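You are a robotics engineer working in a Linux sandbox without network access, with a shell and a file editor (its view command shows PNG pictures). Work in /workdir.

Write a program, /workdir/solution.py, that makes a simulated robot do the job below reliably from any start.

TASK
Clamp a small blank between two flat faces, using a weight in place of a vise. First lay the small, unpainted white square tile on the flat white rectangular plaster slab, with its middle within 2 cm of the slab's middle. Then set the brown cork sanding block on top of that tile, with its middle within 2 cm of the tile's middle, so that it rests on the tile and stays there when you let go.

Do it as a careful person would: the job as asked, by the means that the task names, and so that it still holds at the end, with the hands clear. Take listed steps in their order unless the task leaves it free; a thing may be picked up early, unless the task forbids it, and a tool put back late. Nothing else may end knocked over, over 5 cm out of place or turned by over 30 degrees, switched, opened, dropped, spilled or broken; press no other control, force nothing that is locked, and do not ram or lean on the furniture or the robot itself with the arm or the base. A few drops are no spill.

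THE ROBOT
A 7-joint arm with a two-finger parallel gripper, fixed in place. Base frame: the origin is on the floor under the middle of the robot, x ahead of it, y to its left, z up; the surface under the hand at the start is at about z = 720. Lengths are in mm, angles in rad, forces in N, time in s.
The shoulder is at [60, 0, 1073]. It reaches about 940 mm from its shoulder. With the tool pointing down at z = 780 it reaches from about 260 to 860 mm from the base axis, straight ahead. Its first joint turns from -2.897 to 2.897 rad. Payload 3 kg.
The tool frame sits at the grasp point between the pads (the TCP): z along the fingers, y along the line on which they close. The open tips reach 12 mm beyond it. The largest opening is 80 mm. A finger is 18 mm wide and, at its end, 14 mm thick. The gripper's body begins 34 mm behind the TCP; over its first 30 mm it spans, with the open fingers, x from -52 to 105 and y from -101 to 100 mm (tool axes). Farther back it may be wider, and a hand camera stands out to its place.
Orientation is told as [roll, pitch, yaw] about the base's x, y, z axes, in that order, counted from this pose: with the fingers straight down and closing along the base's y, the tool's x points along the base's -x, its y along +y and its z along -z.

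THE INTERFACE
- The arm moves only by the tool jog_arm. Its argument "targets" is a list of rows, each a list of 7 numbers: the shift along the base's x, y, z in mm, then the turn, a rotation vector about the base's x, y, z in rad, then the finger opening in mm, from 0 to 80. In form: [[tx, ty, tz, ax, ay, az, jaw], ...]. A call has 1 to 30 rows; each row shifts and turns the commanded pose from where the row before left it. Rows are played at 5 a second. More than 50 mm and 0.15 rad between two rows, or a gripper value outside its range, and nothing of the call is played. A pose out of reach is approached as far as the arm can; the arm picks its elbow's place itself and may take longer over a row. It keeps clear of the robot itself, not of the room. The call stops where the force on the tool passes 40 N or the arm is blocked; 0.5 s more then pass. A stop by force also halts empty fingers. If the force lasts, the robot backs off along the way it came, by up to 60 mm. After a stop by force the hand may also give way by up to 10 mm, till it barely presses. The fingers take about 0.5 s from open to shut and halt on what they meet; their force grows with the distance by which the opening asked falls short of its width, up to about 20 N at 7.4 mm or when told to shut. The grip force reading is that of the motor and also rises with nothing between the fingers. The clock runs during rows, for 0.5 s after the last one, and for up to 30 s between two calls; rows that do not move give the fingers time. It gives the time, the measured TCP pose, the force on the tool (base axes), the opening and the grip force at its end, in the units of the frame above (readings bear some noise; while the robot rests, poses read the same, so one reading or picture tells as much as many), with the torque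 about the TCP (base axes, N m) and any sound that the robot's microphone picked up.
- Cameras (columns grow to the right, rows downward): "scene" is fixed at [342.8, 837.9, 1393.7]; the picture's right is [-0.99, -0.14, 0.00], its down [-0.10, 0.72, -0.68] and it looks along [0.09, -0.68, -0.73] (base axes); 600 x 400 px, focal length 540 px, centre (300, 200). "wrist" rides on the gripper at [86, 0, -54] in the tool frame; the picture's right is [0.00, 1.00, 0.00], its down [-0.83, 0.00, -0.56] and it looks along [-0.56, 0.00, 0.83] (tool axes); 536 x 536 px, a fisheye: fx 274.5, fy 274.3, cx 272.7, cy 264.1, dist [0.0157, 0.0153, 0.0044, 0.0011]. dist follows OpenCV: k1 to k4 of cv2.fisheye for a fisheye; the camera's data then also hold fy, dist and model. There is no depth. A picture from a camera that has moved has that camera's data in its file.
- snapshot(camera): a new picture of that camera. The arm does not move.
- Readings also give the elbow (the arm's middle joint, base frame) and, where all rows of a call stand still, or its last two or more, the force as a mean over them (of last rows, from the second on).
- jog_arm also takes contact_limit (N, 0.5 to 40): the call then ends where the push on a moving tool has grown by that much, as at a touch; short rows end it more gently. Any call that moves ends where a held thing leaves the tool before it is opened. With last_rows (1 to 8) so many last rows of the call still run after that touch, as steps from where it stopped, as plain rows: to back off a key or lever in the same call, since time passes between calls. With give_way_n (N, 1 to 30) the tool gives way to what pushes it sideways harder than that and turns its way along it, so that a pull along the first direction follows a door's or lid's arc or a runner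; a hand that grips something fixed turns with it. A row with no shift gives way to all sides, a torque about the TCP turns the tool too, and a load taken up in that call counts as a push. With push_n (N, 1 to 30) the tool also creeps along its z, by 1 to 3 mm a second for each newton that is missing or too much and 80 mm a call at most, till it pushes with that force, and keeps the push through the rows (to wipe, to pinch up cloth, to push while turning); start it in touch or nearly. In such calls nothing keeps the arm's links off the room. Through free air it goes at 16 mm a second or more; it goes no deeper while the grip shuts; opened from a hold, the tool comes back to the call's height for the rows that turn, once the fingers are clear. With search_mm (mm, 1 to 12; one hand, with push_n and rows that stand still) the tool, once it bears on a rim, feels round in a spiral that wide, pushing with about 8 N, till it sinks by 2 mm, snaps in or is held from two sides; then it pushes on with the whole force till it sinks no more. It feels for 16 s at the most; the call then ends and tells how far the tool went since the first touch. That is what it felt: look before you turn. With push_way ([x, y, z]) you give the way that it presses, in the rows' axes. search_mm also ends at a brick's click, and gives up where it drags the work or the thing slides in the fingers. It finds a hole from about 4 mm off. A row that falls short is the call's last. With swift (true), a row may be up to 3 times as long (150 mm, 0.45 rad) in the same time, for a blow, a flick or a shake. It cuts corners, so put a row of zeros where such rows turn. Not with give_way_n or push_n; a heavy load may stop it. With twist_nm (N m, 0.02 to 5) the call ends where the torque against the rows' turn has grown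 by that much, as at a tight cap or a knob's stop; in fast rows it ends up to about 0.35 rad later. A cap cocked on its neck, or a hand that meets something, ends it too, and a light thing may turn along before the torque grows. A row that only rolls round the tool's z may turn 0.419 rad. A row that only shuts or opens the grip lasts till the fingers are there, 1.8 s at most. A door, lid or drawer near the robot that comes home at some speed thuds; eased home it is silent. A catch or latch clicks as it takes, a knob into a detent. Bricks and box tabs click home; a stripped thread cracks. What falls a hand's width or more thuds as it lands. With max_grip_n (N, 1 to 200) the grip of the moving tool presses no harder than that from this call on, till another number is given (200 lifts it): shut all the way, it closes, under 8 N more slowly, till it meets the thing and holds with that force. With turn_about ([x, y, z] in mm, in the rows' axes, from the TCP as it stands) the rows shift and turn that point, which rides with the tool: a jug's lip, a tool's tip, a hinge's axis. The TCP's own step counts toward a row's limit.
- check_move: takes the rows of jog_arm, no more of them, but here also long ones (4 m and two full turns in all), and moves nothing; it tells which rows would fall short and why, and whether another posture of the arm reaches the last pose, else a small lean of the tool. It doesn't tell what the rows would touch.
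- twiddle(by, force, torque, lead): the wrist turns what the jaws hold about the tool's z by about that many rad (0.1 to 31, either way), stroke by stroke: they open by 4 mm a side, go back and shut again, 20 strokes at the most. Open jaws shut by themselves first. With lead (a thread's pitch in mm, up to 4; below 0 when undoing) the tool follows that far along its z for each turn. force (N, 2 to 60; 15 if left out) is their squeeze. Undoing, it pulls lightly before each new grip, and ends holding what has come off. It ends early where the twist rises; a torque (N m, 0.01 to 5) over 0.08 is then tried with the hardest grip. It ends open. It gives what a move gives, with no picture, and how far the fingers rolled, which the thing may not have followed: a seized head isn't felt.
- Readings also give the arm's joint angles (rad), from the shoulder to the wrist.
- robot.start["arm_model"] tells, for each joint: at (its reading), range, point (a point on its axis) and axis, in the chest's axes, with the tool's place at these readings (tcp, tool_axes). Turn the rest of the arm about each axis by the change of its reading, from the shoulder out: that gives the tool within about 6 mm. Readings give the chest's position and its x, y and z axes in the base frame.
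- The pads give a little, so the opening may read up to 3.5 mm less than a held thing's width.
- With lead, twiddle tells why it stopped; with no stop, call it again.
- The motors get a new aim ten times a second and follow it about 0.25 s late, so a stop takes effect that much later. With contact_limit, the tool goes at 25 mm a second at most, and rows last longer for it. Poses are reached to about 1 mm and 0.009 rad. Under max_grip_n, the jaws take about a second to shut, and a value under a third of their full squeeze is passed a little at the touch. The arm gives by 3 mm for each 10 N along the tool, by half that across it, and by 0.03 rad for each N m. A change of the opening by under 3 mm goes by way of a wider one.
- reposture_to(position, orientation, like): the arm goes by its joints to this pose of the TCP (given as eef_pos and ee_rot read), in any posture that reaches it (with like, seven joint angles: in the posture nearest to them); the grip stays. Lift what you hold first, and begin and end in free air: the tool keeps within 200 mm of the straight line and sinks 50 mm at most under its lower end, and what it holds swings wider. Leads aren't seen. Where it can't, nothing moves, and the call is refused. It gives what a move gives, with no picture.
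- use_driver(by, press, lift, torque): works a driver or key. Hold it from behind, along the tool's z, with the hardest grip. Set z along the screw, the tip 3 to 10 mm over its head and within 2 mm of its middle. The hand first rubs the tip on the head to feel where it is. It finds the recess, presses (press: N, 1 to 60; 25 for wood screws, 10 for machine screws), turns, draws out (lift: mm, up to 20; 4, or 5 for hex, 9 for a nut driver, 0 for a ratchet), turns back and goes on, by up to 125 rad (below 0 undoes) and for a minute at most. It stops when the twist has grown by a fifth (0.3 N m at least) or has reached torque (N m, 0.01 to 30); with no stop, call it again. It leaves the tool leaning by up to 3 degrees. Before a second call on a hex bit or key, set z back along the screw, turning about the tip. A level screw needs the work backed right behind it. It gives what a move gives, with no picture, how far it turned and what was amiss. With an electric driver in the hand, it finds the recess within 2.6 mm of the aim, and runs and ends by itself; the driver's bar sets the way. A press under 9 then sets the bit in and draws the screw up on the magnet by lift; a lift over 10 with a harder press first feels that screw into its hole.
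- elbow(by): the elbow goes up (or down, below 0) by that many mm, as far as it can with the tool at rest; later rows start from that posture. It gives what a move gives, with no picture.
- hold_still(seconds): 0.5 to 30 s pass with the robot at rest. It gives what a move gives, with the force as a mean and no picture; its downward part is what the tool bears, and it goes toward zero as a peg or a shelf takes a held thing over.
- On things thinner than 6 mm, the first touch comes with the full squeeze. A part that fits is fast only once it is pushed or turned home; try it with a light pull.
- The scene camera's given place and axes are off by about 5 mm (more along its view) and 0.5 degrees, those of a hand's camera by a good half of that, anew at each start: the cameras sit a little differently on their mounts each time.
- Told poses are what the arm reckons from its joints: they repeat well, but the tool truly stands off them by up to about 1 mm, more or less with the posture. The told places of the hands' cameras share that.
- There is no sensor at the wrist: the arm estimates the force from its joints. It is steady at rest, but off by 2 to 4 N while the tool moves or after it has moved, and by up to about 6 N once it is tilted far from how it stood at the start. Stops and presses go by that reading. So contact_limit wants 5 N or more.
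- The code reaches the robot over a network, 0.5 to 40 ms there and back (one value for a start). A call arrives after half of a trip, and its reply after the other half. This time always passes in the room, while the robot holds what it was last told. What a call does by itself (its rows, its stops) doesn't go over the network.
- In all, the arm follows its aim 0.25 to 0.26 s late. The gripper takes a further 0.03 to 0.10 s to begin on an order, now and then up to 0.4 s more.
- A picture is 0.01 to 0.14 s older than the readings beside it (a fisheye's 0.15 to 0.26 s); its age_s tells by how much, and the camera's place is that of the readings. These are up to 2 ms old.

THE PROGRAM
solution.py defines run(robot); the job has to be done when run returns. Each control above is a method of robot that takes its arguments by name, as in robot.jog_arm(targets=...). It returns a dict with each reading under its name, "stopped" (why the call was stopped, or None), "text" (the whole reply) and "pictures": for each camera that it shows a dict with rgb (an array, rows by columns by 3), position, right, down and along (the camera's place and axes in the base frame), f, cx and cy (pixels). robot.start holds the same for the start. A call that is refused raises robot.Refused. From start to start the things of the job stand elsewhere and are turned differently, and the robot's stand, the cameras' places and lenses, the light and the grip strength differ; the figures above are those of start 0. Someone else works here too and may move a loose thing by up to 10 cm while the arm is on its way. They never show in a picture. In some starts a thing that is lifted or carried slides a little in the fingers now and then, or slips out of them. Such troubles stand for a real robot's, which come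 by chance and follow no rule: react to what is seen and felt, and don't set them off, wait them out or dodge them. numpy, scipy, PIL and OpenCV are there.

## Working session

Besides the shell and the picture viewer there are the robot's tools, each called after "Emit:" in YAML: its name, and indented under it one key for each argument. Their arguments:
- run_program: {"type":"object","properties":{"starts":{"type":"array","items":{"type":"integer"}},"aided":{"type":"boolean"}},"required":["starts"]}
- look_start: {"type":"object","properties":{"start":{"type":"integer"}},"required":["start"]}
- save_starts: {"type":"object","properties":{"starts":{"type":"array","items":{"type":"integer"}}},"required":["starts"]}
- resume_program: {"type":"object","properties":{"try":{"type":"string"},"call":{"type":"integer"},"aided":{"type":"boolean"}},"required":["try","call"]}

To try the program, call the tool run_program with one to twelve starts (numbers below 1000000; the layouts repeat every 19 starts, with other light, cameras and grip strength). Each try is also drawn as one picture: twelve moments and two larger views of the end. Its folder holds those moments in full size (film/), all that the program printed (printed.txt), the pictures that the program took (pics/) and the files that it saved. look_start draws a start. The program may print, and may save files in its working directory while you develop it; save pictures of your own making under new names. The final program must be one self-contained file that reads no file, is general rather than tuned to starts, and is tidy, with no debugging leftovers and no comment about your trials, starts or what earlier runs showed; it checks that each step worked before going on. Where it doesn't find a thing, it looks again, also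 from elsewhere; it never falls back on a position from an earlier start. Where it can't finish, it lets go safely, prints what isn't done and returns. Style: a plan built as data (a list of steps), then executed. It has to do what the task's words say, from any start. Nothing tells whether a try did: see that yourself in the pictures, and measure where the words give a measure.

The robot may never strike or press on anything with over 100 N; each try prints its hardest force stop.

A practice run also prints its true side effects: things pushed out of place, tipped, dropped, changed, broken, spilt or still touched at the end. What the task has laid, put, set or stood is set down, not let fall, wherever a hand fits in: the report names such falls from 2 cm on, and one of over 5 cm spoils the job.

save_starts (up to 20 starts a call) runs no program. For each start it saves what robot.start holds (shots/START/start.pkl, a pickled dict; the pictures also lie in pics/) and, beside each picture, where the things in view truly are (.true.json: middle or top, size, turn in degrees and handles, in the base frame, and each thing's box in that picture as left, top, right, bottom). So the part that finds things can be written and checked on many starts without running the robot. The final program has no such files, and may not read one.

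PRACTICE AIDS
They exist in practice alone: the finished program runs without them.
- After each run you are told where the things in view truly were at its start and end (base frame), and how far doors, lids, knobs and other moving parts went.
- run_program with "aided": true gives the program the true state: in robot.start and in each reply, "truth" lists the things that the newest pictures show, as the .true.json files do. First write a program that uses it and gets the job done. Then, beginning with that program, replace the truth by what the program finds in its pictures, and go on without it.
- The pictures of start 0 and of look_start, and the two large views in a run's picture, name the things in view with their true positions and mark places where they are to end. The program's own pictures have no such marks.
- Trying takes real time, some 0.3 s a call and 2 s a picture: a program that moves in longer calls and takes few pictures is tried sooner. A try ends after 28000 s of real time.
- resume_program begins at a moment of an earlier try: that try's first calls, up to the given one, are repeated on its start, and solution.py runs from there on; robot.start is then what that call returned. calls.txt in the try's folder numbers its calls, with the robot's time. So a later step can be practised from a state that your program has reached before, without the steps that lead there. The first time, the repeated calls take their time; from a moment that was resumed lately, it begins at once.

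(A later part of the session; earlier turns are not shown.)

```bash
cd /workdir && wc -l dev/core.py solution.py && cat dev/core.py | sed -n 1,420p
```

```text
  1072 dev/core.py
  1139 solution.py
  2211 total
"""Clamp the tile between the plaster slab and the cork block.

The scene camera gives rough places. The wrist camera confirms and refines them by fitting
the outlines of the known boxes. Every step of PLAN checks its outcome; after a setback the
things are looked for again and the steps concerned are repeated.

Lengths are in mm, angles in rad. The hand's frame sits at the TCP, with z up along the
fingers, y along the closing line, and the wrist camera on its -x side.
"""
from contextlib import suppress
from copy import copy
from dataclasses import dataclass, replace
from functools import cached_property
from itertools import product
from typing import Callable

import cv2
import numpy as np
from scipy.spatial.transform import Rotation

UP = np.array([0.0, 0.0, 1.0])
BENCH_Z = 720.0
SHOULDER = np.array([60.0, 0.0, 1073.0])
WORK_AREA = (np.array([400.0, 200.0]), 720.0)   # middle and half width of the square searched
NEARBY = 170.0          # half width of the square searched around a thing's last place
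LOOK_Z = 850.0          # TCP height for a close look
SURVEY_Z = 980.0        # TCP height for a wide look
CLEAR_Z = 785.0         # what travels above this passes over the things on the bench
FINGERTIP = 12.0        # the tips reach this far below the TCP
SPINS = (-1.75, 3.35)   # the hand's yaw, counted from the arm's bearing, that the last joint allows
BURNT_OUT = 243.0       # brightness from which the picture shows no more detail
TOUCH_N = 6.0
MAX_SETBACKS = 20


class Setback(Exception):
    """A step did not work."""


class BaseAstray(Setback):
    """The thing that should bear the load is not where it ought to be."""


class DeadEnd(Setback):
    """A thing is out of sight or out of reach, which another attempt is unlikely to change."""


# ---------------------------------------------------------------- things and poses

@dataclass(frozen=True)
class Thing:
    """A box with rounded edges."""
    name: str
    size: tuple
    rounding: float
    cork: bool = False
    symmetry: float = np.pi     # the turn after which it looks the same
    grip_rise: float = 0.0      # height of the TCP above its middle in a grasp
    opening: float = 80.0       # of the fingers around it

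    @property
    def height(self):
        return self.size[2]


SLAB = Thing("slab", (130.0, 90.0, 14.0), 3.5)
TILE = Thing("tile", (28.2, 28.2, 14.0), 3.5, symmetry=np.pi / 2, grip_rise=8.0, opening=46.0)
BLOCK = Thing("block", (110.0, 62.0, 30.0), 3.0, cork=True, grip_rise=5.0)
ON_EDGE = {thing: replace(thing, size=(thing.size[0], thing.size[2], thing.size[1]), symmetry=np.pi)
           for thing in (TILE, BLOCK)}      # as a thing may stand after a fall
SLAB_TOP = BENCH_Z + SLAB.height
TILE_TOP = SLAB_TOP + TILE.height


@dataclass(frozen=True)
class Pose:
    """A place, and a turn counted from level."""
    at: np.ndarray
    turn: Rotation

    @staticmethod
    def of(at, yaw=0.0, roll=0.0, lean=0.0):
        return Pose(np.array(at, float), Rotation.from_euler("ZXY", [yaw, roll, lean]))

    @property
    def angles(self):
        return self.turn.as_euler("ZXY")

    @property
    def yaw(self):
        return self.angles[0]

    @property
    def tilt(self):
        return np.arccos(np.clip(self.turn.apply(UP)[2], -1.0, 1.0))

    def apply(self, points):
        return self.turn.apply(points) + self.at

    def shifted(self, by):
        return Pose(self.at + by, self.turn)

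    def at_height(self, z):
        return self.shifted(UP * (z - self.at[2]))

    def inverse(self):
        return Pose(-self.turn.inv().apply(self.at), self.turn.inv())

    def __mul__(self, other):
        return Pose(self.apply(other.at), self.turn * other.turn)


def wrap(angle, period=2 * np.pi):
    return (angle + period / 2) % period - period / 2


def gap(a, b):
    """Level distance between two poses."""
    return np.linalg.norm((a.at - b.at)[:2])


def box_corners(low, high):
    return np.array(list(product(*zip(low, high))), float)


def corners(thing, pose):
    half = np.array(thing.size) / 2
    return pose.apply(box_corners(-half, half))


def over(points, thing, pose, margin=0.0):
    """Which points lie over the thing's footprint, widened by a margin."""
    offsets = (points - pose.at) @ Pose.of(pose.at, pose.yaw).turn.as_matrix()
    return np.all(np.abs(offsets[..., :2]) < np.array(thing.size[:2]) / 2 + margin, axis=-1)


def at_slab_level(thing, pose):
    return abs(pose.at[2] - thing.height / 2 - SLAB_TOP) < 6


def settled(thing, pose):
    """A nearly level pose, made level at the nearest height at which things can rest."""
    if pose.tilt > 0.08:
        return pose
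    heights = np.array([BENCH_Z, SLAB_TOP, TILE_TOP]) + thing.height / 2
    return Pose.of([*pose.at[:2], heights[np.argmin(np.abs(heights - pose.at[2]))]], pose.yaw)


# ---------------------------------------------------------------- seeing

def sample(image, pixels):
    pixels = pixels.astype(np.float32)
    return cv2.remap(image, pixels[..., 0], pixels[..., 1], cv2.INTER_LINEAR,
                     borderMode=cv2.BORDER_REPLICATE)


class View:
    """A picture with its camera model and a mask of the pixels that can be used."""

    def __init__(self, picture, lift=0.0):
        self.picture = picture
        self.rgb = cv2.GaussianBlur(picture["rgb"].astype(np.float32), (0, 0), 0.6)
        self.eye = np.array(picture["position"], float) + UP * lift
        self.axes = np.array([picture[key] for key in ("right", "down", "along")], float)
        self.clear = np.zeros(self.rgb.shape[:2], np.float32)
        self.clear[3:-3, 3:-3] = 1.0
        self.on_wrist = picture.get("model") == "fisheye"
        if self.on_wrist:       # mask the lens's dark rim and the gripper's body
            rows, columns = np.indices(self.clear.shape)
            off_axis = np.hypot(columns - picture["cx"], rows - picture["cy"])
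            self.clear[(off_axis > 1.05 * picture["f"]) | (rows > 0.8 * len(rows))] = 0.0

    def project(self, points):
        picture = self.picture
        local = (points - self.eye) @ self.axes.T
        across = np.maximum(np.hypot(local[..., 0], local[..., 1]), 1e-9)
        if self.on_wrist:
            angle = np.arctan2(across, local[..., 2])
            radius = angle * np.polyval([*picture["dist"][::-1], 1.0], angle ** 2)
        else:
            radius = across / np.maximum(local[..., 2], 1e-3)
        focal = np.array([picture["f"], picture.get("fy", picture["f"])])
        centre = np.array([picture["cx"], picture["cy"]]) - 0.5
        return np.clip(local[..., :2] * (radius / across)[..., None] * focal + centre, -5000, 5000)

    def hide(self, points, margin):
        """Mask the convex body that these points span, and `margin` pixels around it."""
        shares = np.linspace(0, 1, 9)[:, None, None, None]
        dense = (points[:, None] * shares + points[None] * (1 - shares)).reshape(-1, 3)
        hull = cv2.convexHull(np.round(self.project(dense)).astype(np.int32))
        cv2.fillConvexPoly(self.clear, hull, 0.0)
        cv2.polylines(self.clear, [hull], True, 0.0, 2 * margin)

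    def within(self, points):
        """This view, with all masked but the convex figure that the points span."""
        part = copy(self)
        part.clear = self.clear.copy()
        part.hide(points, 1)
        part.clear = self.clear - part.clear
        return part

    def hide_fingers(self, hand, opening):
        for side in (-1, 1):
            tip = box_corners((-9, side * opening / 2, -FINGERTIP), (9, side * (opening / 2 + 14), 8))
            root = box_corners((-10, side * (opening / 2 + 10), 20), (10, side * (opening / 2 + 27), 36))
            self.hide(hand.apply(np.vstack([tip, root])), 10)

    @cached_property
    def whiteness(self):
        return np.log(self.rgb.min(axis=2) + 20.0)

    @cached_property
    def brownness(self):
        red, blue = self.rgb[..., 0], self.rgb[..., 2]
        return np.clip(3.0 * (red - blue) / (red + blue + 12.0), -0.5, 1.2)

    @cached_property
    def speckle(self):
        """How spotty the picture is: its weaker curvature, which straight edges and wood grain lack."""
        grey = cv2.GaussianBlur(np.log(self.rgb.mean(axis=2) + 10), (0, 0), 0.7)
        xx, xy, yy = (cv2.Sobel(grey, -1, 2 - k, k) / 4 for k in range(3))
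        return cv2.GaussianBlur(np.abs(np.abs(xx + yy) / 2 - np.hypot((xx - yy) / 2, xy)), (0, 0), 1.5)

    @cached_property
    def corkiness(self):
        spotty = np.clip(self.speckle / 0.009, 0.35, 1.0)
        return self.brownness * cv2.morphologyEx(spotty, cv2.MORPH_CLOSE, np.ones((5, 5), np.uint8))

    def from_above(self, image, centre, half, step):
        """Resample an image onto the level square around centre: values, validity and places."""
        ticks = np.arange(-round(half / step), round(half / step) + 1) * step
        x, y = np.meshgrid(ticks + centre[0], ticks + centre[1])
        points = np.dstack([x, y, np.full_like(x, centre[2])])
        pixels = self.project(points)
        return sample(image, pixels), sample(self.clear, pixels) > 0.99, points


@dataclass(frozen=True)
class Sighting:
    shape: Thing
    pose: Pose
    support: float = 0.0    # share of the visible outline that lies on an edge in the picture
    visible: float = 0.0    # share of the outline that is in view
    contrast: float = 0.0   # strength that three quarters of that edge reach

    @property
    def merit(self):
        return self.support * (1 + 0.2 * self.contrast)


# How far a fit may stray from its guess: shifts along, then turns about, the thing's own axes.
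LEVEL = (30.0, 30.0, 1.5, 0.005, 0.005, 0.5)
LOOSE = (30.0, 30.0, 20.0, 0.2, 0.2, 0.5)
PINCHED = (15.0, 5.0, 10.0, 0.02, 0.2, 0.02)


def rounded_corners(thing, signs):
    """Points on the rounded corners that the sign triples name."""
    directions = np.array([d for d in product((0, 0.5, 1), repeat=3) if max(d) == 1])
    directions /= np.linalg.norm(directions, axis=1, keepdims=True)
    octant = np.array(thing.size) / 2 - thing.rounding * (1 - directions)
    return np.vstack([octant * corner for corner in signs])


def outline(view, points, pose, count=96):
    """The silhouette of a convex body: points in its own frame, their pixels and outward normals."""
    rays = Rotation.align_vectors([UP], [pose.at - view.eye])[0].apply(pose.apply(points) - view.eye)
    flat = (1000 * rays[:, :2] / np.maximum(rays[:, 2:], 1.0)).astype(np.float32)
    ring = points[cv2.convexHull(flat, returnPoints=False)[:, 0]]
    ring = np.vstack([ring, ring[:1]])
    pieces = np.linalg.norm(np.diff(view.project(pose.apply(ring)), axis=0), axis=1)
    length = np.r_[0, np.cumsum(pieces)]
    stations = (np.arange(count) + 0.5) / count * length[-1]
    rim = np.column_stack([np.interp(stations, length, axis) for axis in ring.T])
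    pixels = view.project(pose.apply(rim))
    tangent = np.roll(pixels, -1, axis=0) - np.roll(pixels, 1, axis=0)
    normal = tangent[:, ::-1] * [1, -1] / (np.linalg.norm(tangent, axis=1, keepdims=True) + 1e-9)
    return rim, pixels, normal * np.sign(np.sum(normal * (pixels - pixels.mean(axis=0))))


def edge_steps(view, image, pixels, normal, span):
    """How sharply the image falls at each offset along each normal, and where that can be told."""
    offsets = np.arange(-2 * round(span) - 4, 2 * round(span) + 5) / 2
    line = pixels[:, None] + offsets[:, None] * normal[:, None]
    tangent = normal[:, None, ::-1] * [1, -1]
    profile = np.mean([sample(image, line + k * tangent) for k in (-1, 0, 1)], axis=0)
    end = len(offsets) - 4
    steps = np.mean([profile[:, 4 - k:end - k] - profile[:, 4 + k:end + k] for k in range(1, 5)], axis=0)
    in_view = (sample(view.clear, line).min(axis=1) > 0.99) & (sample(view.rgb, line).min(axis=(1, 2)) < BURNT_OUT)
    return offsets[4:end], steps, in_view


def fit_outline(view, image, thing, signs, guess, freedom, reach):
    """Pull an outline onto the edges within `reach` mm of it, by robust least squares."""
    def pose_at(change):
        return guess * Pose(change[:3], Rotation.from_rotvec(change[3:]))

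    points = rounded_corners(thing, signs)
    stiffness = np.array(freedom) ** -2
    nudges = np.diag([0.1, 0.1, 0.1, 0.002, 0.002, 0.002])
    scale = view.picture["f"] / np.linalg.norm(guess.at - view.eye)
    change = np.zeros(6)
    for share in (1.0, 1.0, 0.7, 0.5, 0.35, 0.25, 0.15, 0.15):
        span = max(3.0, share * reach * scale)
        rim, pixels, normal = outline(view, points, pose_at(change))
        offsets, steps, in_view = edge_steps(view, image, pixels, normal, span)
        if in_view.sum() < 10:
            continue
        miss = offsets[np.argmax(steps * (1 - 0.3 * (offsets / offsets[-1]) ** 2), axis=1)]
        strength = steps.max(axis=1)
        trust = in_view * np.clip(strength / max(np.median(strength[in_view]), 0.02), 0, 1) ** 2
        moved = [(view.project(pose_at(change + nudge).apply(rim)) - pixels) / nudge.sum() for nudge in nudges]
        slope = np.sum(np.array(moved) * normal, axis=2).T
        update = np.zeros(6)
        for _ in range(4):
            weight = 0.25 * trust / (1 + (3 * (miss - slope @ update) / span) ** 2) ** 2
            update = np.linalg.solve(slope.T @ (slope * weight[:, None]) + np.diag(stiffness),
                                     slope.T @ (weight * miss) - stiffness * change)
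        change = change + update
    pose = pose_at(change)
    _, pixels, normal = outline(view, points, pose)
    offsets, steps, in_view = edge_steps(view, image, pixels, normal, max(4.0, 4.0 * scale))
    if in_view.sum() < 10:
        return Sighting(thing, guess)
    strength = steps[:, np.abs(offsets) <= max(1.0, 1.2 * scale)].max(axis=1)
    contrast, typical = np.percentile(strength[in_view], [25, 50])
    on_edge = strength > np.maximum(0.6 * steps.max(axis=1), max(0.015, 0.2 * typical))
    return Sighting(thing, pose, on_edge[in_view].mean(), in_view.mean(), contrast)


def fit(view, thing, guess, freedom=LEVEL, reach=8.0):
    """Fit the thing near a guess.

    Each white side may be lit or lost in shadow. Cork shows most exactly by its colour, but
    against wood only by its speckle.
    """
    x, y, _ = np.sign(guess.inverse().apply(view.eye))
    top = list(product((-1, 1), (-1, 1), (1,)))
    end, side = [(x, -1, -1), (x, 1, -1)], [(-1, y, -1), (1, y, -1)]
    if thing.cork:
        cues = [(image, list(product((-1, 1), repeat=3))) for image in (view.brownness, view.corkiness)]
    else:
        cues = [(view.whiteness, top + sides) for sides in ([], end + side, end, side)]
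    best = Sighting(thing, guess)
    for number, (image, signs) in enumerate(cues):
        if best.support > 0.97 or number > 1 and best.support < 0.6:
            break
        seen = fit_outline(view, image, thing, signs, guess, freedom, reach)
        if seen.merit > 1.03 * best.merit:
            best = seen
    return best


def patch(size, middle, yaw, step, radius):
    """Averaging kernel over a turned rectangle."""
    ticks = np.arange(-radius, radius + 1) * step
    x, y = np.meshgrid(ticks, ticks)
    along, across = x * np.cos(yaw) + y * np.sin(yaw), y * np.cos(yaw) - x * np.sin(yaw)
    kernel = (np.abs(along - middle[0]) <= size[0] / 2) & (np.abs(across - middle[1]) <= size[1] / 2)
    return kernel.astype(np.float32) / kernel.sum()


def proposals(view, thing, middle, half, floor, slab):
    """Poses at which a patch of the thing's size and colour stands out from what is around it."""
    length, width, height = thing.size
    step, border, count = (2.0, 5.0, 8) if length < 50 else (3.0, 8.0, 4)
    likeness = view.corkiness if thing.cork else view.whiteness - 0.6 * np.abs(view.brownness)
    image, seen, points = view.from_above(likeness, [*middle, floor + height], half + length, step)
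    if thing.cork:
        image = np.minimum(image, view.from_above(likeness, [*middle, floor], half + length, step)[0])
    telling, weights = seen, [0.1, 0.1, 0.4, 0.4]
    if slab is not None:        # white on white, only a narrow rim of shade stands out, on some sides
        rays = points - view.eye
        telling = seen & over(view.eye + rays * (floor - view.eye[2]) / rays[..., 2:], SLAB, slab, -5)
        seen, border, weights = seen & over(points, SLAB, slab), 3.0, [0.4, 0.3, 0.2, 0.1]
    if not telling.any():
        return []
    image = np.where(telling, image, np.median(image[telling])).astype(np.float32)

    radius = int((np.hypot(length, width) / 2 + border) / step) + 2
    sides = [((6, width), (k * (length / 2 + border), 0)) for k in (-1, 1)]
    sides += [((length, 6), (0, k * (width / 2 + border))) for k in (-1, 1)]
    yaws = np.arange(0, thing.symmetry, np.pi / 16)
    scores = []
    for yaw in yaws:
        inner = patch((length - 4, width - 4), (0, 0), yaw, step, radius)
        inside = cv2.filter2D(image, -1, inner)
        spread = np.sqrt(np.maximum(cv2.filter2D(image ** 2, -1, inner) - inside ** 2, 0))
        around = np.sort([cv2.filter2D(image, -1, patch(*side, yaw, step, radius)) for side in sides], axis=0)
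        scores.append(inside - 0.7 * spread - np.tensordot(weights, around, 1))
    score, best_yaw = np.max(scores, axis=0), yaws[np.argmax(scores, axis=0)]

    places = points[..., :2]
    x, y = np.moveaxis(places - SHOULDER[:2], 2, 0)
    workable = (np.hypot(x, y) > 200) & (np.hypot(x, y) < 930) & (np.abs(np.arctan2(y, x)) < 1.85)
    score[~(seen & workable) | (np.abs(places - middle).max(axis=2) > half)] = -np.inf
    found = []
    while len(found) < count and score.max() > -0.1:
        cell = np.unravel_index(score.argmax(), score.shape)
        found.append(Pose.of([*places[cell], floor + height / 2], best_yaw[cell]))
        score[np.linalg.norm(places - places[cell], axis=2) < 0.7 * width] = -np.inf
    return found


def surface_matches(view, thing, pose, must_be_matt):
    """Whether the top face is speckled brown for cork, or plain and colourless for plaster."""
    length, width, height = thing.size
    x, y = np.meshgrid(np.linspace(-0.36, 0.36, 32) * length, np.linspace(-0.33, 0.33, 20) * width)
    grid = np.column_stack([x.ravel(), y.ravel(), np.full(x.size, height / 2)])
    pixels = view.project(pose.apply(grid)).reshape(*x.shape, 2)
    seen = sample(view.clear, pixels) > 0.99
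    if seen.mean() < 0.2:
        return False
    brownness = np.median(sample(view.brownness, pixels)[seen])
    if thing.cork:
        return brownness > 0.45 and np.median(sample(view.speckle, pixels)[seen]) > 0.005
    grey = np.log(sample(view.rgb, pixels).mean(axis=2) + 10)
    grain = np.abs(grey - cv2.GaussianBlur(grey, (0, 0), 2))[seen]
    gleams = must_be_matt and np.ptp(np.percentile(grey[seen], [10, 90])) > 0.2
    return abs(brownness) < 0.33 and np.percentile(grain, 25) < 0.012 and not gleams
```

```bash
cd /workdir && cat dev/core.py | sed -n 420,900p
```

```text
    return abs(brownness) < 0.33 and np.percentile(grain, 25) < 0.012 and not gleams


def detect(view, thing, middle, half, floor=BENCH_Z, freedom=LEVEL, slab=None):
    """Sightings of the thing on the level `floor` around `middle`; with `slab`, only those on it."""
    guesses = proposals(view, thing, middle, half, floor, slab)
    least_visible, least_contrast = 0.55, 0.1 if thing.cork else 0.17
    if slab is not None:        # faint and partial outlines count here, but not the slab's own edges
        inner = np.array(SLAB.size) / 2 - [4, 4, 0]
        view = view.within(slab.apply(box_corners(inner * [-1, -1, 1], inner)))
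        least_visible, least_contrast = 0.3, 0.025
    if thing in ON_EDGE.values():
        least_visible, least_contrast = 0.93, 1.25 * least_contrast
    must_be_matt = view.on_wrist and thing is not SLAB and slab is None     # a gleaming lid can look like the tile
    fits = [fit(view, thing, guess, freedom, sorted(thing.size)[1] / 4) for guess in guesses]
    return [seen for seen in fits
            if seen.support > 0.65 and seen.visible > least_visible and seen.contrast > least_contrast
            and surface_matches(view, thing, seen.pose, must_be_matt)]


def lost_in_glare(view, tile):
    """Whether the picture is burnt out where the tile lies, so that it could not show."""
    brightness, seen, _ = view.from_above(view.rgb.min(axis=2), tile.at + UP * TILE.height / 2, 20, 2.0)
    return seen.any() and np.median(brightness[seen]) > BURNT_OUT


def lump_at_rim(view, slab):
    """The middle of the whitest patch, no larger than the tile, that juts out from the slab's rim, or None."""
    whiteness, seen, points = view.from_above(view.whiteness, [*slab.at[:2], SLAB_TOP], 140, 1.0)
    white = seen & (whiteness > np.median(whiteness[over(points, SLAB, slab)]) - 0.4)
    outside = (white & ~over(points, SLAB, slab, 2)).astype(np.uint8)
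    count, labels = cv2.connectedComponents(cv2.morphologyEx(outside, cv2.MORPH_OPEN, np.ones((7, 7), np.uint8)))
    for mask in sorted((labels == label for label in range(1, count)), key=lambda mask: -whiteness[mask].mean()):
        lump = points[mask]
        if 120 < len(lump) < 1300 and np.ptp(lump, axis=0).max() < 55 and over(lump, SLAB, slab, 6).any():
            return lump.mean(axis=0)
    return None


def clutter_around(view, thing, pose, slab):
    """Places around the thing that the slab covers or where edges betray a neighbour, weighted by area."""
    step = 1.5
    view.hide(corners(thing, pose), 4)
    colours, seen, points = view.from_above(np.log(view.rgb + 20), [*pose.at[:2], SLAB_TOP], 150, step)
    slopes = [cv2.Sobel(colours, -1, dx, 1 - dx) / 8 for dx in (0, 1)]
    weight = np.clip((np.hypot(*slopes).max(axis=2) - 0.04) / 0.06, 0, 1) * (seen & ~over(points, thing, pose, 8))
    if not over(pose.at, SLAB, slab):
        weight[over(points, SLAB, slab)] = 1.0
    return points[weight > 0], weight[weight > 0] * step ** 2


# ---------------------------------------------------------------- moving

def polar(pose):
    """Radius, bearing, height, spin, roll and lean, about the shoulder."""
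    x, y = (pose.at - SHOULDER)[:2]
    yaw, roll, lean = pose.angles
    bearing = np.arctan2(y, x)
    spin = wrap(yaw - bearing - np.pi / 4) + np.pi / 4
    return np.array([np.hypot(x, y), bearing, pose.at[2], spin, roll, lean])


def from_polar(radius, bearing, z, spin, roll=0.0, lean=0.0):
    x, y = SHOULDER[:2] + radius * np.array([np.cos(bearing), np.sin(bearing)])
    return Pose.of([x, y, z], bearing + spin, roll, lean)


def stretch(hand):
    """Distance from the shoulder to the wrist joint, which sits 207 mm up the hand and 88 mm aside."""
    axis = hand.turn.apply(UP)
    flange = hand.at + 207.0 * axis - SHOULDER
    along = flange @ axis
    return np.hypot(np.linalg.norm(flange - along * axis) - 88.0, along)


def strain(hand):
    """0 for a comfortable pose of the hand, more near the arm's limits, infinite beyond them."""
    span = stretch(hand)
    if not (225 < span < 712 and SPINS[0] < polar(hand)[3] < SPINS[1]):
        return np.inf
    return (max(span - 685, 250 - span, 0) / 20) ** 2


def drawn_in(radius, rest, limit):
    """The polar pose, brought toward the shoulder until the arm stretches no further than the limit."""
    for _ in range(3):
        radius -= max(stretch(from_polar(radius, *rest)) - limit, 0.0)
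    return from_polar(radius, *rest)


class Arm:
    """The robot's moves, given as poses of the hand."""

    def __init__(self, robot):
        self.robot = robot
        self.reading = robot.start
        self.opening = self.jaw = 80.0      # the opening between grips, and the one asked for now
        self.grip_width = None      # set while something is held

    @property
    def pose(self):
        return Pose(np.array(self.reading["eef_pos"], float), Rotation.from_euler("xyz", self.reading["ee_rot"]))

    @property
    def width(self):
        return self.reading["width"]

    def follow(self, poses, **options):
        """Go through the poses; False if stopped on the way. Losing the load is a setback."""
        rows = [[*(b.at - a.at), *(b.turn * a.turn.inv()).as_rotvec(), self.jaw]
                for a, b in zip([self.pose, *poses], poses)]
        for first in range(0, len(rows), 30):
            self.reading = self.robot.jog_arm(targets=np.array(rows[first:first + 30]).tolist(), **options)
            if self.grip_width is not None and self.width < self.grip_width - 8:
                self.grip_width = None
                raise Setback("it slipped out of the fingers")
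            if self.reading["stopped"]:
                return False
        return True

    def move(self, goal):
        """Go smoothly through free air: straight, but around the robot and within the arm's reach."""
        start, end = polar(self.pose), polar(goal)
        change = end - start
        way = np.linalg.norm(change[:3] * [1, max(start[0], end[0]), 1])
        turn = abs(change[1] + change[3]) + np.linalg.norm(change[4:])
        count = int(np.ceil(max(way / 22, turn / 0.085))) + 1
        shares = (1 - np.cos(np.pi * np.arange(1, count + 1) / count)) / 2
        path = start + np.outer(shares, change)
        if abs(change[1]) < 1.4:
            x, y, _ = (self.pose.at + np.outer(shares, goal.at - self.pose.at) - SHOULDER).T
            path[:, 0], path[:, 1] = np.maximum(np.hypot(x, y), min(start[0], end[0], 350)), np.arctan2(y, x)
        limit = max(700.0, stretch(self.pose), stretch(goal))
        arrived = self.follow([drawn_in(radius, rest, limit) for radius, *rest in path])
        if not arrived or np.linalg.norm(self.pose.at - goal.at) > 6:
            raise Setback(f"the arm did not get there ({self.reading['stopped'] or 'out of reach'})")

    def rise(self, z):
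        if self.pose.at[2] < z - 2:
            self.move(self.pose.at_height(z))

    def lower(self, goal, pace):
        """Go straight down, `pace` mm a row; True on meeting something before the goal.

        The force estimate is noisy, so a stop counts only when it comes twice at one height.
        """
        last_stop = np.inf
        for _ in range(6):
            z = self.pose.at[2]
            count = max(1, int(np.ceil((z - goal.at[2]) / pace)))
            heights = np.linspace(z, goal.at[2], count + 1)[1:]
            if self.follow([goal.at_height(height) for height in heights], contact_limit=TOUCH_N):
                return False
            if last_stop - self.pose.at[2] < 1.5:
                break
            last_stop = self.pose.at[2]
        return True

    def close(self):
        self.jaw = 0.0
        self.follow([self.pose] * 3)
        self.grip_width = self.width

    def open(self):
        self.jaw, self.grip_width = self.opening, None
        self.follow([self.pose] * 3)


# ---------------------------------------------------------------- choosing grasps

def carry_height(thing, held, hand):
    """TCP height at which the held thing and the fingers pass over everything on the bench."""
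    hang = hand.at[2] - corners(thing, hand * held)[:, 2].min()
    return CLEAR_Z + max(hang, FINGERTIP)


def lookout(thing, held, hand):
    """Beside a placing pose, with the camera above the spot and the held thing out of its way."""
    beside = hand.shifted(Pose.of(np.zeros(3), hand.yaw).apply([62.0, 0.0, 0.0]))
    return beside.at_height(carry_height(thing, held, hand) + 8)


@dataclass(frozen=True)
class Site:
    """A spot on which to set a thing, and the clutter around it."""
    pose: Pose
    clutter: tuple

    def best_placing(self, thing, held, spin):
        """Cost and hand pose for setting the held thing down level, square to the site where possible."""
        points, weights = self.clutter
        options = []
        for yaw in np.arange(24) * np.pi / 12:
            hand = Pose.of(self.pose.at + UP * thing.height / 2, self.pose.yaw + yaw) * held.inverse()
            cost = strain(hand)
            if np.isfinite(cost):
                beside = lookout(thing, held, hand)
                overflown = weights @ over(points, thing, beside * held, 12)
                askew = abs(wrap(yaw, thing.symmetry)) > 0.01
                cost += strain(beside) + min(overflown / 150, 1.5) + under_body(hand, self.clutter)
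                cost += 1.2 * askew + 0.3 * abs(polar(hand)[3] - spin)
            options.append((cost, hand))
        return min(options, key=lambda option: option[0])


def level_offsets(points, hand):
    """How far the points lie from the TCP, across and along the closing line."""
    return ((points - hand.at) @ Pose.of(hand.at, hand.yaw).turn.as_matrix()).T[:2]


def under_fingers(thing, hand, clutter):
    """Cost of the clutter that lies where the open fingers would be."""
    points, weights = clutter
    x, y = np.abs(level_offsets(points, hand))
    return weights @ (np.clip((22 - x) / 10, 0, 1) * np.clip((thing.opening / 2 + 38 - y) / 20, 0, 1)) / 40


def under_body(hand, clutter):
    """Cost of the clutter that lies under the low side of a leaning hand."""
    points, weights = clutter
    x, y = level_offsets(points, hand)
    lean = hand.angles[2]
    below = (x * lean > 0) & (-110 < x) & (x < 65) & (np.abs(y) < max(40, 180 * lean))
    return weights @ below * abs(lean) / 100


def excess_width(thing, pose, grasp):
    """How much wider the thing is between the fingers for being askew to them."""
    askew = abs(wrap(grasp.yaw - pose.yaw, thing.symmetry))
    return thing.size[0] * np.sin(askew) + thing.size[1] * (np.cos(askew) - 1)


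def grasps(thing, pose):
    """Grasps square to the thing's sides; for a far tile also ones that lean straight out to it."""
    radius, bearing = polar(pose)[:2]
    rolls = (0.0, -0.15, 0.15) if thing is BLOCK else (0.0,)
    yaws = pose.yaw + np.arange(0, 2 * np.pi - 0.1, thing.symmetry)
    angles = list(product(rolls, sorted(np.arange(-5, 6) * 0.06, key=abs), yaws))
    if thing is TILE and radius > 790:
        angles += product(rolls, np.arange(6, 13) * 0.06, bearing + np.pi - np.arange(4) * 0.12)
    for roll, lean, yaw in angles:
        pads_over_middle = [7 * np.sin(lean), 0.0, thing.grip_rise + 40 * abs(roll) + 3 * abs(lean)]
        yield Pose.of(Pose.of(pose.at, yaw).apply(pads_over_middle), yaw, roll, lean)


def best_grasp(thing, pose, clutter, site, spin, tried):
    """The grasp that best suits the thing's neighbours and the arm's reach, here and at the site."""
    best_cost, best = np.inf, None
    for grasp in grasps(thing, pose):
        yaw, roll, lean = grasp.angles
        repeats = sum(gap(grasp, old) < 15 and abs(wrap(yaw - old.yaw)) < 0.3 for old in tried)
        cost = (strain(grasp) + strain(grasp.at_height(LOOK_Z)) + 0.1 * abs(polar(grasp)[3] - spin)
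                + under_fingers(thing, grasp, clutter) + under_body(grasp, clutter) + 5.0 * repeats
                + (8 if lean > 0 else 14) * abs(lean) + 30 * abs(roll) + 0.2 * excess_width(thing, pose, grasp))
        if cost < best_cost:
            held = grasp.inverse() * Pose.of(pose.at, yaw, roll)
            cost += site.best_placing(thing, held, polar(grasp)[3])[0]
        if cost < best_cost:
            best_cost, best = cost, grasp
    if best is None:
        raise DeadEnd(f"no grasp of the {thing.name} is within reach")
    return best


def tipping_strokes(shape, pose, clutter):
    """Cost, start and end of the fingertip strokes that tip a standing thing over to either side."""
    points, weights = clutter
    length, thickness, height = shape.size
    for side in (-1, 1):
        way = Pose.of(np.zeros(3), pose.yaw).apply([0.0, side, 0.0])
        landing = pose.shifted(way * (thickness + height) / 2)
        in_the_way = weights @ over(points, replace(shape, size=(length, height, thickness)), landing, 8)
        start = pose.at + UP * (height / 2 - 7) - way * (thickness / 2 + 18)
        yield in_the_way / 40, start, start + way * (9 + 0.8 * height)


def sweeping_stroke(lump, slab):
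    """Cost, start and end of the fingertip stroke over the slab that pushes a lump off its rim."""
    offset = slab.inverse().apply(lump)[:2]
    overhang = np.abs(offset) - np.array(SLAB.size[:2]) / 2
    axis = np.argmax(overhang)
    way = slab.turn.apply(np.eye(3)[axis] * np.sign(offset[axis]))
    rim = lump + UP * 3 - way * overhang[axis]
    return 0.0, rim - way * 42, rim + way * 15


def best_push(strokes, spin):
    """First and last pose of the hand for the cheapest stroke."""
    options = []
    for (cost, first, last), turn in product(strokes, (0.0, np.pi)):
        x, y, _ = last - first
        start, end = (Pose.of(tips + UP * FINGERTIP, np.arctan2(y, x) + turn) for tips in (first, last))
        options.append((cost + strain(start) + strain(end) + 0.2 * abs(polar(start)[3] - spin), start, end))
    cost, start, end = min(options, key=lambda option: option[0])
    if not np.isfinite(cost):
        raise Setback("it lies awkwardly and out of reach")
    return start, end


# ---------------------------------------------------------------- the job

class Job:
    """The steps, and what is known about the things."""

    def __init__(self, robot):
        self.robot = robot
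        self.arm = Arm(robot)
        self.known = {}         # the latest pose of each thing that has been seen from close by
        self.clutter = {}       # what stood around each thing when it was last found
        self.home = {}          # the site from which each thing was first taken
        self.tried = []         # grasps attempted since the last one that held
        self.load = None        # the thing in the fingers
        self.held = None        # its pose in the hand's frame
        self.wary = False       # set once something has fallen or gone missing
        self.camera_lift = 0.0  # how much higher the wrist camera sits than it reports

    # Looking

    def snapshot(self, camera):
        picture = self.robot.snapshot(camera=camera)["pictures"][camera]
        return View(picture, self.camera_lift if camera == "wrist" else 0.0)

    def look(self):
        """A wrist picture. A held block is measured in it, since it may have slid, and then masked."""
        view = self.snapshot("wrist")
        if self.load is BLOCK:
            self.measure_held(view)
        if self.load is not None:
            view.hide(corners(self.load, self.arm.pose * self.held), 6)
        view.hide_fingers(self.arm.pose, self.arm.width)
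        return view

    def measure_held(self, view):
        hand = self.arm.pose
        fits = [fit(view, self.load, hand * self.held * Pose.of([0, 0, 0], lean=lean), PINCHED, reach=12.0)
                for lean in (0.0, -0.2, 0.2)]
        seen = max(fits, key=lambda seen: seen.support)
        if seen.support < 0.65 or seen.visible < 0.4:
            raise Setback(f"the {self.load.name} does not sit properly in the fingers")
        self.held = hand.inverse() * seen.pose

    def sightings(self, view, thing, middle, half):
        """Sightings on whichever level and side the thing can lie, the most convincing first."""
        def credit(seen):
            stayed = thing in self.known and gap(seen.pose, self.known[thing]) < 25
            return seen.merit * (1 + seen.visible) * (1.3 if stayed else 1) * (1 if seen.shape is thing else 0.85)

        slab = self.known.get(SLAB)
        found = []
        for shape in [thing, ON_EDGE[thing]] if self.wary and thing in ON_EDGE else [thing]:
            if thing is BLOCK and view.on_wrist:
                for floor in (BENCH_Z, TILE_TOP):
                    found += detect(view, shape, middle, half, floor, LOOSE)
            elif thing is TILE:
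                found += [seen for seen in detect(view, shape, middle, half) if not over(seen.pose.at, SLAB, slab)]
                found += detect(view, shape, slab.at[:2], SLAB.size[0] / 2, SLAB_TOP, slab=slab)
            else:
                found += detect(view, shape, middle, half)
        if thing is TILE and self.wary:     # it may have fallen onto the block
            for block in detect(view, BLOCK, middle, half)[:1]:
                on_top = detect(view, TILE, block.pose.at[:2], BLOCK.size[0] / 2, BENCH_Z + BLOCK.height)
                found += [seen for seen in on_top if over(seen.pose.at, BLOCK, block.pose)]
        return sorted(found, key=credit, reverse=True)

    def slab_unmoved(self, view):
        seen = fit(view, SLAB, self.known[SLAB])
        return seen.support > 0.7 and seen.contrast > 0.06 and gap(seen.pose, self.known[SLAB]) < 10

    def spot(self, view, thing, near):
        """The sighting of the thing if this close view clearly shows it around `near`, else None.

        A partly hidden or a patchy outline counts only where the thing is expected. A tile that came
        to rest on the slab is taken to be there while glare hides it and it shows nowhere else.
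        """
        if thing is TILE and not self.slab_unmoved(view):
            self.spot(view, SLAB, self.known[SLAB])
        last = self.known.get(thing)
        for seen in self.sightings(view, thing, near.at[:2], NEARBY):
            expected = near if thing is TILE and at_slab_level(seen.shape, seen.pose) else last
            signs = [seen.support > 0.85, seen.visible > 0.8, expected is not None and gap(seen.pose, expected) < 25]
            if seen.support > 0.76 and sum(signs) >= 2:
                self.known[thing] = seen.pose
                return seen
        if thing is TILE and last and at_slab_level(TILE, last) and lost_in_glare(view, last):
            return Sighting(TILE, last)
        return None

    def lies_flat(self, thing):
        """Whether a fresh look shows the thing lying flat around its last place."""
        seen = self.spot(self.look(), thing, self.known[thing])
        return seen is not None and seen.shape is thing

    def hover(self, place, z=LOOK_Z, turn=0.0):
        """Bring the upright hand over a place, as far as it reaches, turned toward mid-range by `turn`."""
        self.arm.rise(LOOK_Z)
        radius, bearing = polar(place)[:2]
        spin = np.clip(polar(self.arm.pose)[3], *SPINS)
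        spin -= turn * np.sign(spin - np.mean(SPINS))
        self.arm.move(from_polar(np.clip(radius, 350, 760), bearing, z, spin))

    def leads(self, thing):
        """Places where the thing may be: the likeliest one, then what other viewpoints show."""
        def best(view):
            return [seen.pose for seen in self.sightings(view, thing, *WORK_AREA)[:2]]

        first = [self.known[thing]] if thing in self.known else best(View(self.robot.start["pictures"]["scene"]))
        yield from first
        for vantage in first[:1] + [from_polar(560, bearing, 0, 0) for bearing in (0.5, -0.3, 1.3)]:
            self.hover(vantage, SURVEY_Z)
            yield from best(self.look())
            yield from best(self.snapshot("scene"))

    def confirm(self, thing, place, turn):
        """Follow a lead until a look from right above shows the thing; returns that sighting or None."""
        for _ in range(3):
            self.hover(place, turn=turn)
            view = self.look()
            seen = self.spot(view, thing, place)
            if seen is None:
                break
            if gap(seen.pose, place) < 45:
                self.clutter[thing] = clutter_around(view, seen.shape, seen.pose, self.known[SLAB])
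                return seen
            place, turn = seen.pose, 0.0
        return None

    def find(self, thing):
        """Find the thing lying flat. One on its edge can pass for flat, but not from two sides."""
        for number, place in enumerate(self.leads(thing)):
            first = second = self.confirm(thing, place, 1.2 if number else 0.0)
            if first and self.wary and thing in ON_EDGE:
                second = self.confirm(thing, first.pose, 1.2)
            if second is None or gap(first.pose, second.pose) > 15:
                continue
            for seen in (second, first):
                if seen.shape is not thing:
                    self.push(tipping_strokes(seen.shape, settled(seen.shape, seen.pose), self.clutter[thing]))
                    raise Setback("it stood on its edge and first had to be laid flat")
            return
        if thing is TILE and self.wary:
            self.clear_rim()
        self.wary = True
        raise DeadEnd(f"the {thing.name} is nowhere to be seen")

    def gauge(self, thing):
        """Find a thing on the bench; its apparent height shows how the wrist camera is mounted."""
        self.find(thing)
        true_pose = self.known[thing].at_height(BENCH_Z + thing.height / 2)
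        self.camera_lift += true_pose.at[2] - self.known[thing].at[2]
        self.known[thing] = true_pose

    def site_on(self, base):
        """The middle of the base's top, turned like the slab."""
        z = TILE_TOP if base is TILE else SLAB_TOP
        return Site(Pose.of([*self.known[base].at[:2], z], self.known[SLAB].yaw), self.clutter[SLAB])

    # Handling

    def approach(self, thing, base):
        """Hover over the thing, ready for a grasp that also suits its base; returns that grasp."""
        self.find(thing)
        pose = settled(thing, self.known[thing])
        spin = polar(self.arm.pose)[3]
        grasp = best_grasp(thing, pose, self.clutter[thing], self.site_on(base), spin, self.tried)
        self.tried.append(grasp)
        self.arm.opening = self.arm.jaw = min(thing.opening + excess_width(thing, pose, grasp), 80.0)
        self.arm.move(grasp.at_height(LOOK_Z - 10))
        if not self.lies_flat(thing):
            raise Setback(f"the {thing.name} is no longer in view")
        fresh = self.known[thing]
        turn = wrap(fresh.yaw - pose.yaw, thing.symmetry)
        if gap(fresh, pose) > 14 or abs(turn) > 0.15:
            raise Setback(f"the {thing.name} is no longer where it was")
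        return Pose(grasp.at + (fresh.at - pose.at) * [1, 1, 0], Rotation.from_rotvec(UP * turn) * grasp.turn)

    def pick(self, thing, base):
        """Grip the thing by its sides, make sure of the grip, and lift it."""
        grasp = self.approach(thing, base)
        pose = settled(thing, self.known[thing])
        self.arm.move(grasp.at_height(max(CLEAR_Z + 5, grasp.at[2] + 35)))
        if self.arm.lower(grasp, pace=3.0):
```

```bash
cd /workdir && cat dev/core.py | sed -n 900,1080p; cat dev/build.sh; cat dev/tail.py; ls; ls runs | tail -5
```

```text
        if self.arm.lower(grasp, pace=3.0):
            if self.arm.pose.at[2] > grasp.at[2] + 13:
                raise Setback(f"the fingers met something on the way down to the {thing.name}")
            self.arm.move(self.arm.pose.shifted(UP * 1.5))
        self.arm.close()
        if not -4.5 < self.arm.width - thing.size[1] < 4.5 + excess_width(thing, pose, grasp):
            raise Setback(f"the fingers closed to {self.arm.width:.0f} mm, not on the {thing.name}'s sides")
        self.load = thing
        self.held = self.arm.pose.inverse() * Pose.of(pose.at, *grasp.angles[:2])
        try:
            self.look()
            if abs(self.held.at[0]) > 15:
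                raise Setback(f"the {thing.name} is gripped too far from its middle")
        except Setback:
            self.load = None
            raise
        self.tried.clear()
        self.home.setdefault(thing, Site(pose.at_height(BENCH_Z), self.clutter[thing]))
        self.arm.rise(carry_height(thing, self.held, self.arm.pose))

    def placing(self, site):
        cost, hand = site.best_placing(self.load, self.held, polar(self.arm.pose)[3])
        if not np.isfinite(cost):
            raise Setback(f"the place for the {self.load.name} is out of reach with this grasp")
        return hand

    def carry(self, goal):
        self.arm.rise(min(goal.at[2], carry_height(self.load, self.held, self.arm.pose)))
        self.arm.move(goal)

    def aim(self, thing, base):
        """Carry the thing to where its base is in view; returns the hand's pose for setting it down."""
        for _ in range(4):
            expected = self.known[base]
            hand = self.placing(self.site_on(base))
            self.carry(lookout(thing, self.held, hand))
            if not self.lies_flat(base):
                self.carry(self.arm.pose.at_height(LOOK_Z + 20))
                if not self.lies_flat(base):
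                    raise BaseAstray(f"the {base.name} is no longer in view")
            if base is TILE and gap(self.known[TILE], self.known[SLAB]) > 16:
                raise BaseAstray("the tile is no longer in the middle of the slab")
            if gap(self.known[base], expected) < 15:
                target = self.site_on(base).pose.at + UP * thing.height / 2
                return Pose.of(target, (hand * self.held).yaw) * self.held.inverse()
        raise BaseAstray(f"the {base.name} does not stay in one place")

    def seated(self, base):
        """Whether the held thing stands level on the middle of its base, and the slab is still there."""
        view = self.look()
        pose = self.arm.pose * self.held
        if base is TILE and pose.at[2] - BLOCK.height / 2 > TILE_TOP + 8:
            raise BaseAstray("the block meets something above the tile's face")
        return self.slab_unmoved(view) and gap(pose, self.known[base]) < 4 and pose.tilt < 0.05

    def place(self, thing, base):
        """Set the held thing down on the middle of its base, and let go once it is borne."""
        for _ in range(4):
            hand = self.aim(thing, base)
            self.arm.move(hand.at_height(min(self.arm.pose.at[2], carry_height(thing, self.held, hand))))
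            self.arm.move(hand.shifted(UP * 20))
            if self.arm.lower(hand.shifted(-UP * 10), pace=1.5) and self.seated(base):
                self.let_go()
                return
        raise Setback(f"the {thing.name} found no seat on the {base.name}")

    def let_go(self):
        if self.load is not None:
            self.known[self.load] = self.arm.pose * self.held
        self.load = None
        self.arm.open()
        self.arm.rise(LOOK_Z)

    def check(self, thing, base):
        """See that the thing rests, by itself, level on the middle of its base."""
        self.robot.hold_still(seconds=1.0)
        if base is SLAB:
            self.find(SLAB)
        self.find(thing)
        pose, top = self.known[thing], self.site_on(base).pose
        offset, lift = gap(pose, top), pose.at[2] - thing.height / 2 - top.at[2]
        if offset > 12 or abs(lift) > 7 or pose.tilt > 0.08:
            raise Setback(f"the {thing.name} does not rest on the middle of the {base.name}")
        print(f"The {thing.name} rests on the {base.name}, {offset:.0f} mm from its middle.")

    # Recovering

    def push(self, strokes):
        """Make the best of these strokes with the shut fingertips."""
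        start, end = best_push(strokes, polar(self.arm.pose)[3])
        self.arm.jaw = 0.0
        self.arm.move(start.at_height(LOOK_Z))
        self.arm.move(start.shifted(UP * 35))
        if not self.arm.lower(start, pace=3.0):
            path = [Pose(at, start.turn) for at in np.linspace(start.at, end.at, 20)]
            self.arm.follow(path, contact_limit=2 * TOUCH_N)
        self.arm.rise(LOOK_Z)

    def clear_rim(self):
        """If a fallen tile is caught on the slab's rim, push it off onto the bench."""
        self.hover(self.known[SLAB])
        view = self.look()
        self.spot(view, SLAB, self.known[SLAB])
        lump = lump_at_rim(view, self.known[SLAB])
        if lump is not None:
            self.known[TILE] = Pose.of(lump).at_height(BENCH_Z + TILE.height / 2)
            self.push([sweeping_stroke(lump, self.known[SLAB])])
            raise Setback("it was caught on the slab's rim and first had to be pushed off")

    def put_back(self):
        hand = self.placing(self.home[self.load])
        self.carry(hand.at_height(carry_height(self.load, self.held, hand)))
        self.arm.lower(hand.shifted(-UP * 10), pace=2.0)

    def put_down_here(self):
        self.arm.lower(self.arm.pose.at_height(BENCH_Z + FINGERTIP), pace=2.0)

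    def free_hand(self):
        """Set down what is held, where it came from if possible; open the fingers and lift them clear."""
        for set_down in (self.put_back, self.put_down_here):
            if self.load is not None and self.arm.grip_width is not None:
                with suppress(Setback, self.robot.Refused):
                    set_down()
                    break
        if self.load is not None and self.arm.grip_width is None:
            self.wary = True
        with suppress(Setback, self.robot.Refused):
            self.let_go()


@dataclass(frozen=True)
class Step:
    title: str
    action: Callable
    things: tuple       # the thing handled, and its base if it has one


PLAN = [
    Step("find the slab", Job.gauge, (SLAB,)),
    Step("pick up the tile", Job.pick, (TILE, SLAB)),
    Step("lay the tile on the slab", Job.place, (TILE, SLAB)),
    Step("check the tile", Job.check, (TILE, SLAB)),
    Step("pick up the block", Job.pick, (BLOCK, TILE)),
    Step("set the block on the tile", Job.place, (BLOCK, TILE)),
    Step("check the block", Job.check, (BLOCK, TILE)),
]


def resume_at(step, trouble):
    """The last step that looks at the base if that went astray, else the first for the step's thing."""
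    def steps_for(thing):
        return [index for index, other in enumerate(PLAN) if other.things[0] is thing]

    return steps_for(step.things[1])[-1] if isinstance(trouble, BaseAstray) else steps_for(step.things[0])[0]


def run(robot):
    job = Job(robot)
    index, patience = 0, MAX_SETBACKS
    while index < len(PLAN) and patience > 0:
        step = PLAN[index]
        try:
            step.action(job, *step.things)
            index += 1
        except (Setback, robot.Refused) as trouble:
            print(f"Could not {step.title}: {trouble}.")
            patience -= 7 if isinstance(trouble, DeadEnd) else 1
            job.free_hand()
            index = resume_at(step, trouble)
    if index < len(PLAN):
        print("Not done: " + "; ".join(step.title for step in PLAN[index:]) + ".")
    else:
        print("Done: the tile is clamped between the slab and the block.")
#!/bin/sh
# build.sh [scenario list]
cd /workdir
if [ -z "$1" ]; then cat dev/core.py dev/tail.py > solution.py; else (cat dev/core.py dev/tail.py; echo "SCENARIOS='$1'.split()"; cat dev/harness.py) > solution.py; fi
python -m py_compile solution.py


# ---- development logging only
import pickle as _pk, sys as _sys
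_run = run
_LINES=[]; _print=print
def print(*a):
    l=' '.join(map(str,a)); _LINES.append(l)
    if not l.startswith(' '): _print(l)
np.set_printoptions(suppress=True)
_NM={'blank tile':'tile','plaster plaque':'slab','sanding block':'block'}
class _Proxy:
    def __init__(s,r): s.r=r; s.start=r.start; s.Refused=r.Refused; s.log=[]; s.n=0; s.truth={}; s.note(r.start)
    def note(s,o):
        for t in o.get('truth',[]) or []:
            if t['name'] in _NM: s.truth[_NM[t['name']]]=t
    def __getattr__(s,k):
        def f(**kw):
            o=getattr(s.r,k)(**kw); s.n+=1; s.note(o)
            fr=_sys._getframe(1); st=[]
            while fr and fr.f_code.co_name!='run': st.append(fr.f_code.co_name); fr=fr.f_back
            st='/'.join(st[::-1])
            if k=='snapshot':
                j=_JOB[0]
                s.log.append(dict(n=s.n,where=st,cam=kw['camera'],pic=o['pictures'][kw['camera']],truth=o.get('truth'),reading={a:b for a,b in j.arm.reading.items() if a not in('pictures','truth')},
                    lift=j.camera_lift,holding=j.load.name if j.load else None,held=None if j.held is None else (j.held.at,j.held.turn.as_rotvec()),known={t.name:(p.at,p.turn.as_rotvec()) for t,p in j.known.items()}))
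                print(f'  #{s.n} snap {kw["camera"]} {st}')
            elif k=='jog_arm':
                print(f'  #{s.n} t{o["t"]} {st} rows{len(kw["targets"])} {o["eef_pos"]} {o["ee_rot"]} w{o["width"]} F{o["force"]} q4,6,7 {[o["joint angles"][i] for i in (3,5,6)]}', ('STOP '+str(o['stopped'])[:90]) if o['stopped'] else '', [l for l in o['text'].split('\n') if 'sound' in l or 'hear' in l] or '')
            return o
        return f
_JOB=[]; _P=[]
_init=Job.__init__
_RESUMED=[]
def _i(self,r): _init(self,r); _JOB[:]=[self]; self.wary=bool(_RESUMED)
Job.__init__=_i
def _err(name,p):
    t=_P[0].truth.get(name)
    if not t: return ''
    return f' err {np.round(p.at-t["centre"],1)} {np.degrees(wrap(p.yaw-np.radians(t["yaw"]),np.pi/2)):.1f} truetilt {t["tilt"]}'
_sight=Job.sightings
def _s(self,view,thing,*a):
    f=_sight(self,view,thing,*a)
    print(f'    see {thing.name}:',' | '.join(f'{"" if x.shape is thing else "EDGE"}{np.round(x.pose.at,1)} y{np.degrees(x.pose.yaw):.0f} t{np.degrees(x.pose.tilt):.1f} s{x.support:.2f} v{x.visible:.2f} c{x.contrast:.2f}'+(_err(thing.name,x.pose) if i==0 else '') for i,x in enumerate(f[:3])))
    return f
Job.sightings=_s
_fit=fit
def fit(view,thing,guess,*a,**k):
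    x=_fit(view,thing,guess,*a,**k)
    who=_sys._getframe(1).f_code.co_name
    if who not in('detect','<listcomp>'):
        h=_JOB[0].arm.pose.inverse()*x.pose
        print(f'    fit {who} {thing.name}: moved {np.round(x.pose.at-guess.at,1)} inhand {np.round(h.at,1)} {np.round(np.degrees(h.angles),1)} s{x.support:.2f} v{x.visible:.2f} c{x.contrast:.2f}'+_err(thing.name,x.pose))
    return x
_bg=best_grasp
def best_grasp(thing,pose,clutter,site,spin,tried):
    g=_bg(thing,pose,clutter,site,spin,tried)
    print(f'    grasp {thing.name} polar {np.round(polar(g),2)} stretch {stretch(g):.0f} crowd',[round(float(under_fingers(thing,Pose.of(g.at,g.yaw+k*np.pi/2,0,g.angles[2]),clutter)),2) for k in range(4)])
    return g
def run(robot):
    p=_Proxy(robot); _P[:]=[p]
    if 'scene' not in (p.start.get('pictures') or {}):
        o=robot.snapshot(camera='scene'); p.note(o); p.start=dict(p.start,pictures=o['pictures']); _RESUMED.append(1)
    try: _run(p)
    finally:
        _pk.dump(p.log,open('log.pkl','wb'))
        open('trace.txt','w').write('\n'.join(_LINES)+'\n')
__pycache__
dev
pics
runs
shots
solution.py
start0
015_start581234
015_start690551
015_start73951
015_start812345
015_start954321
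```

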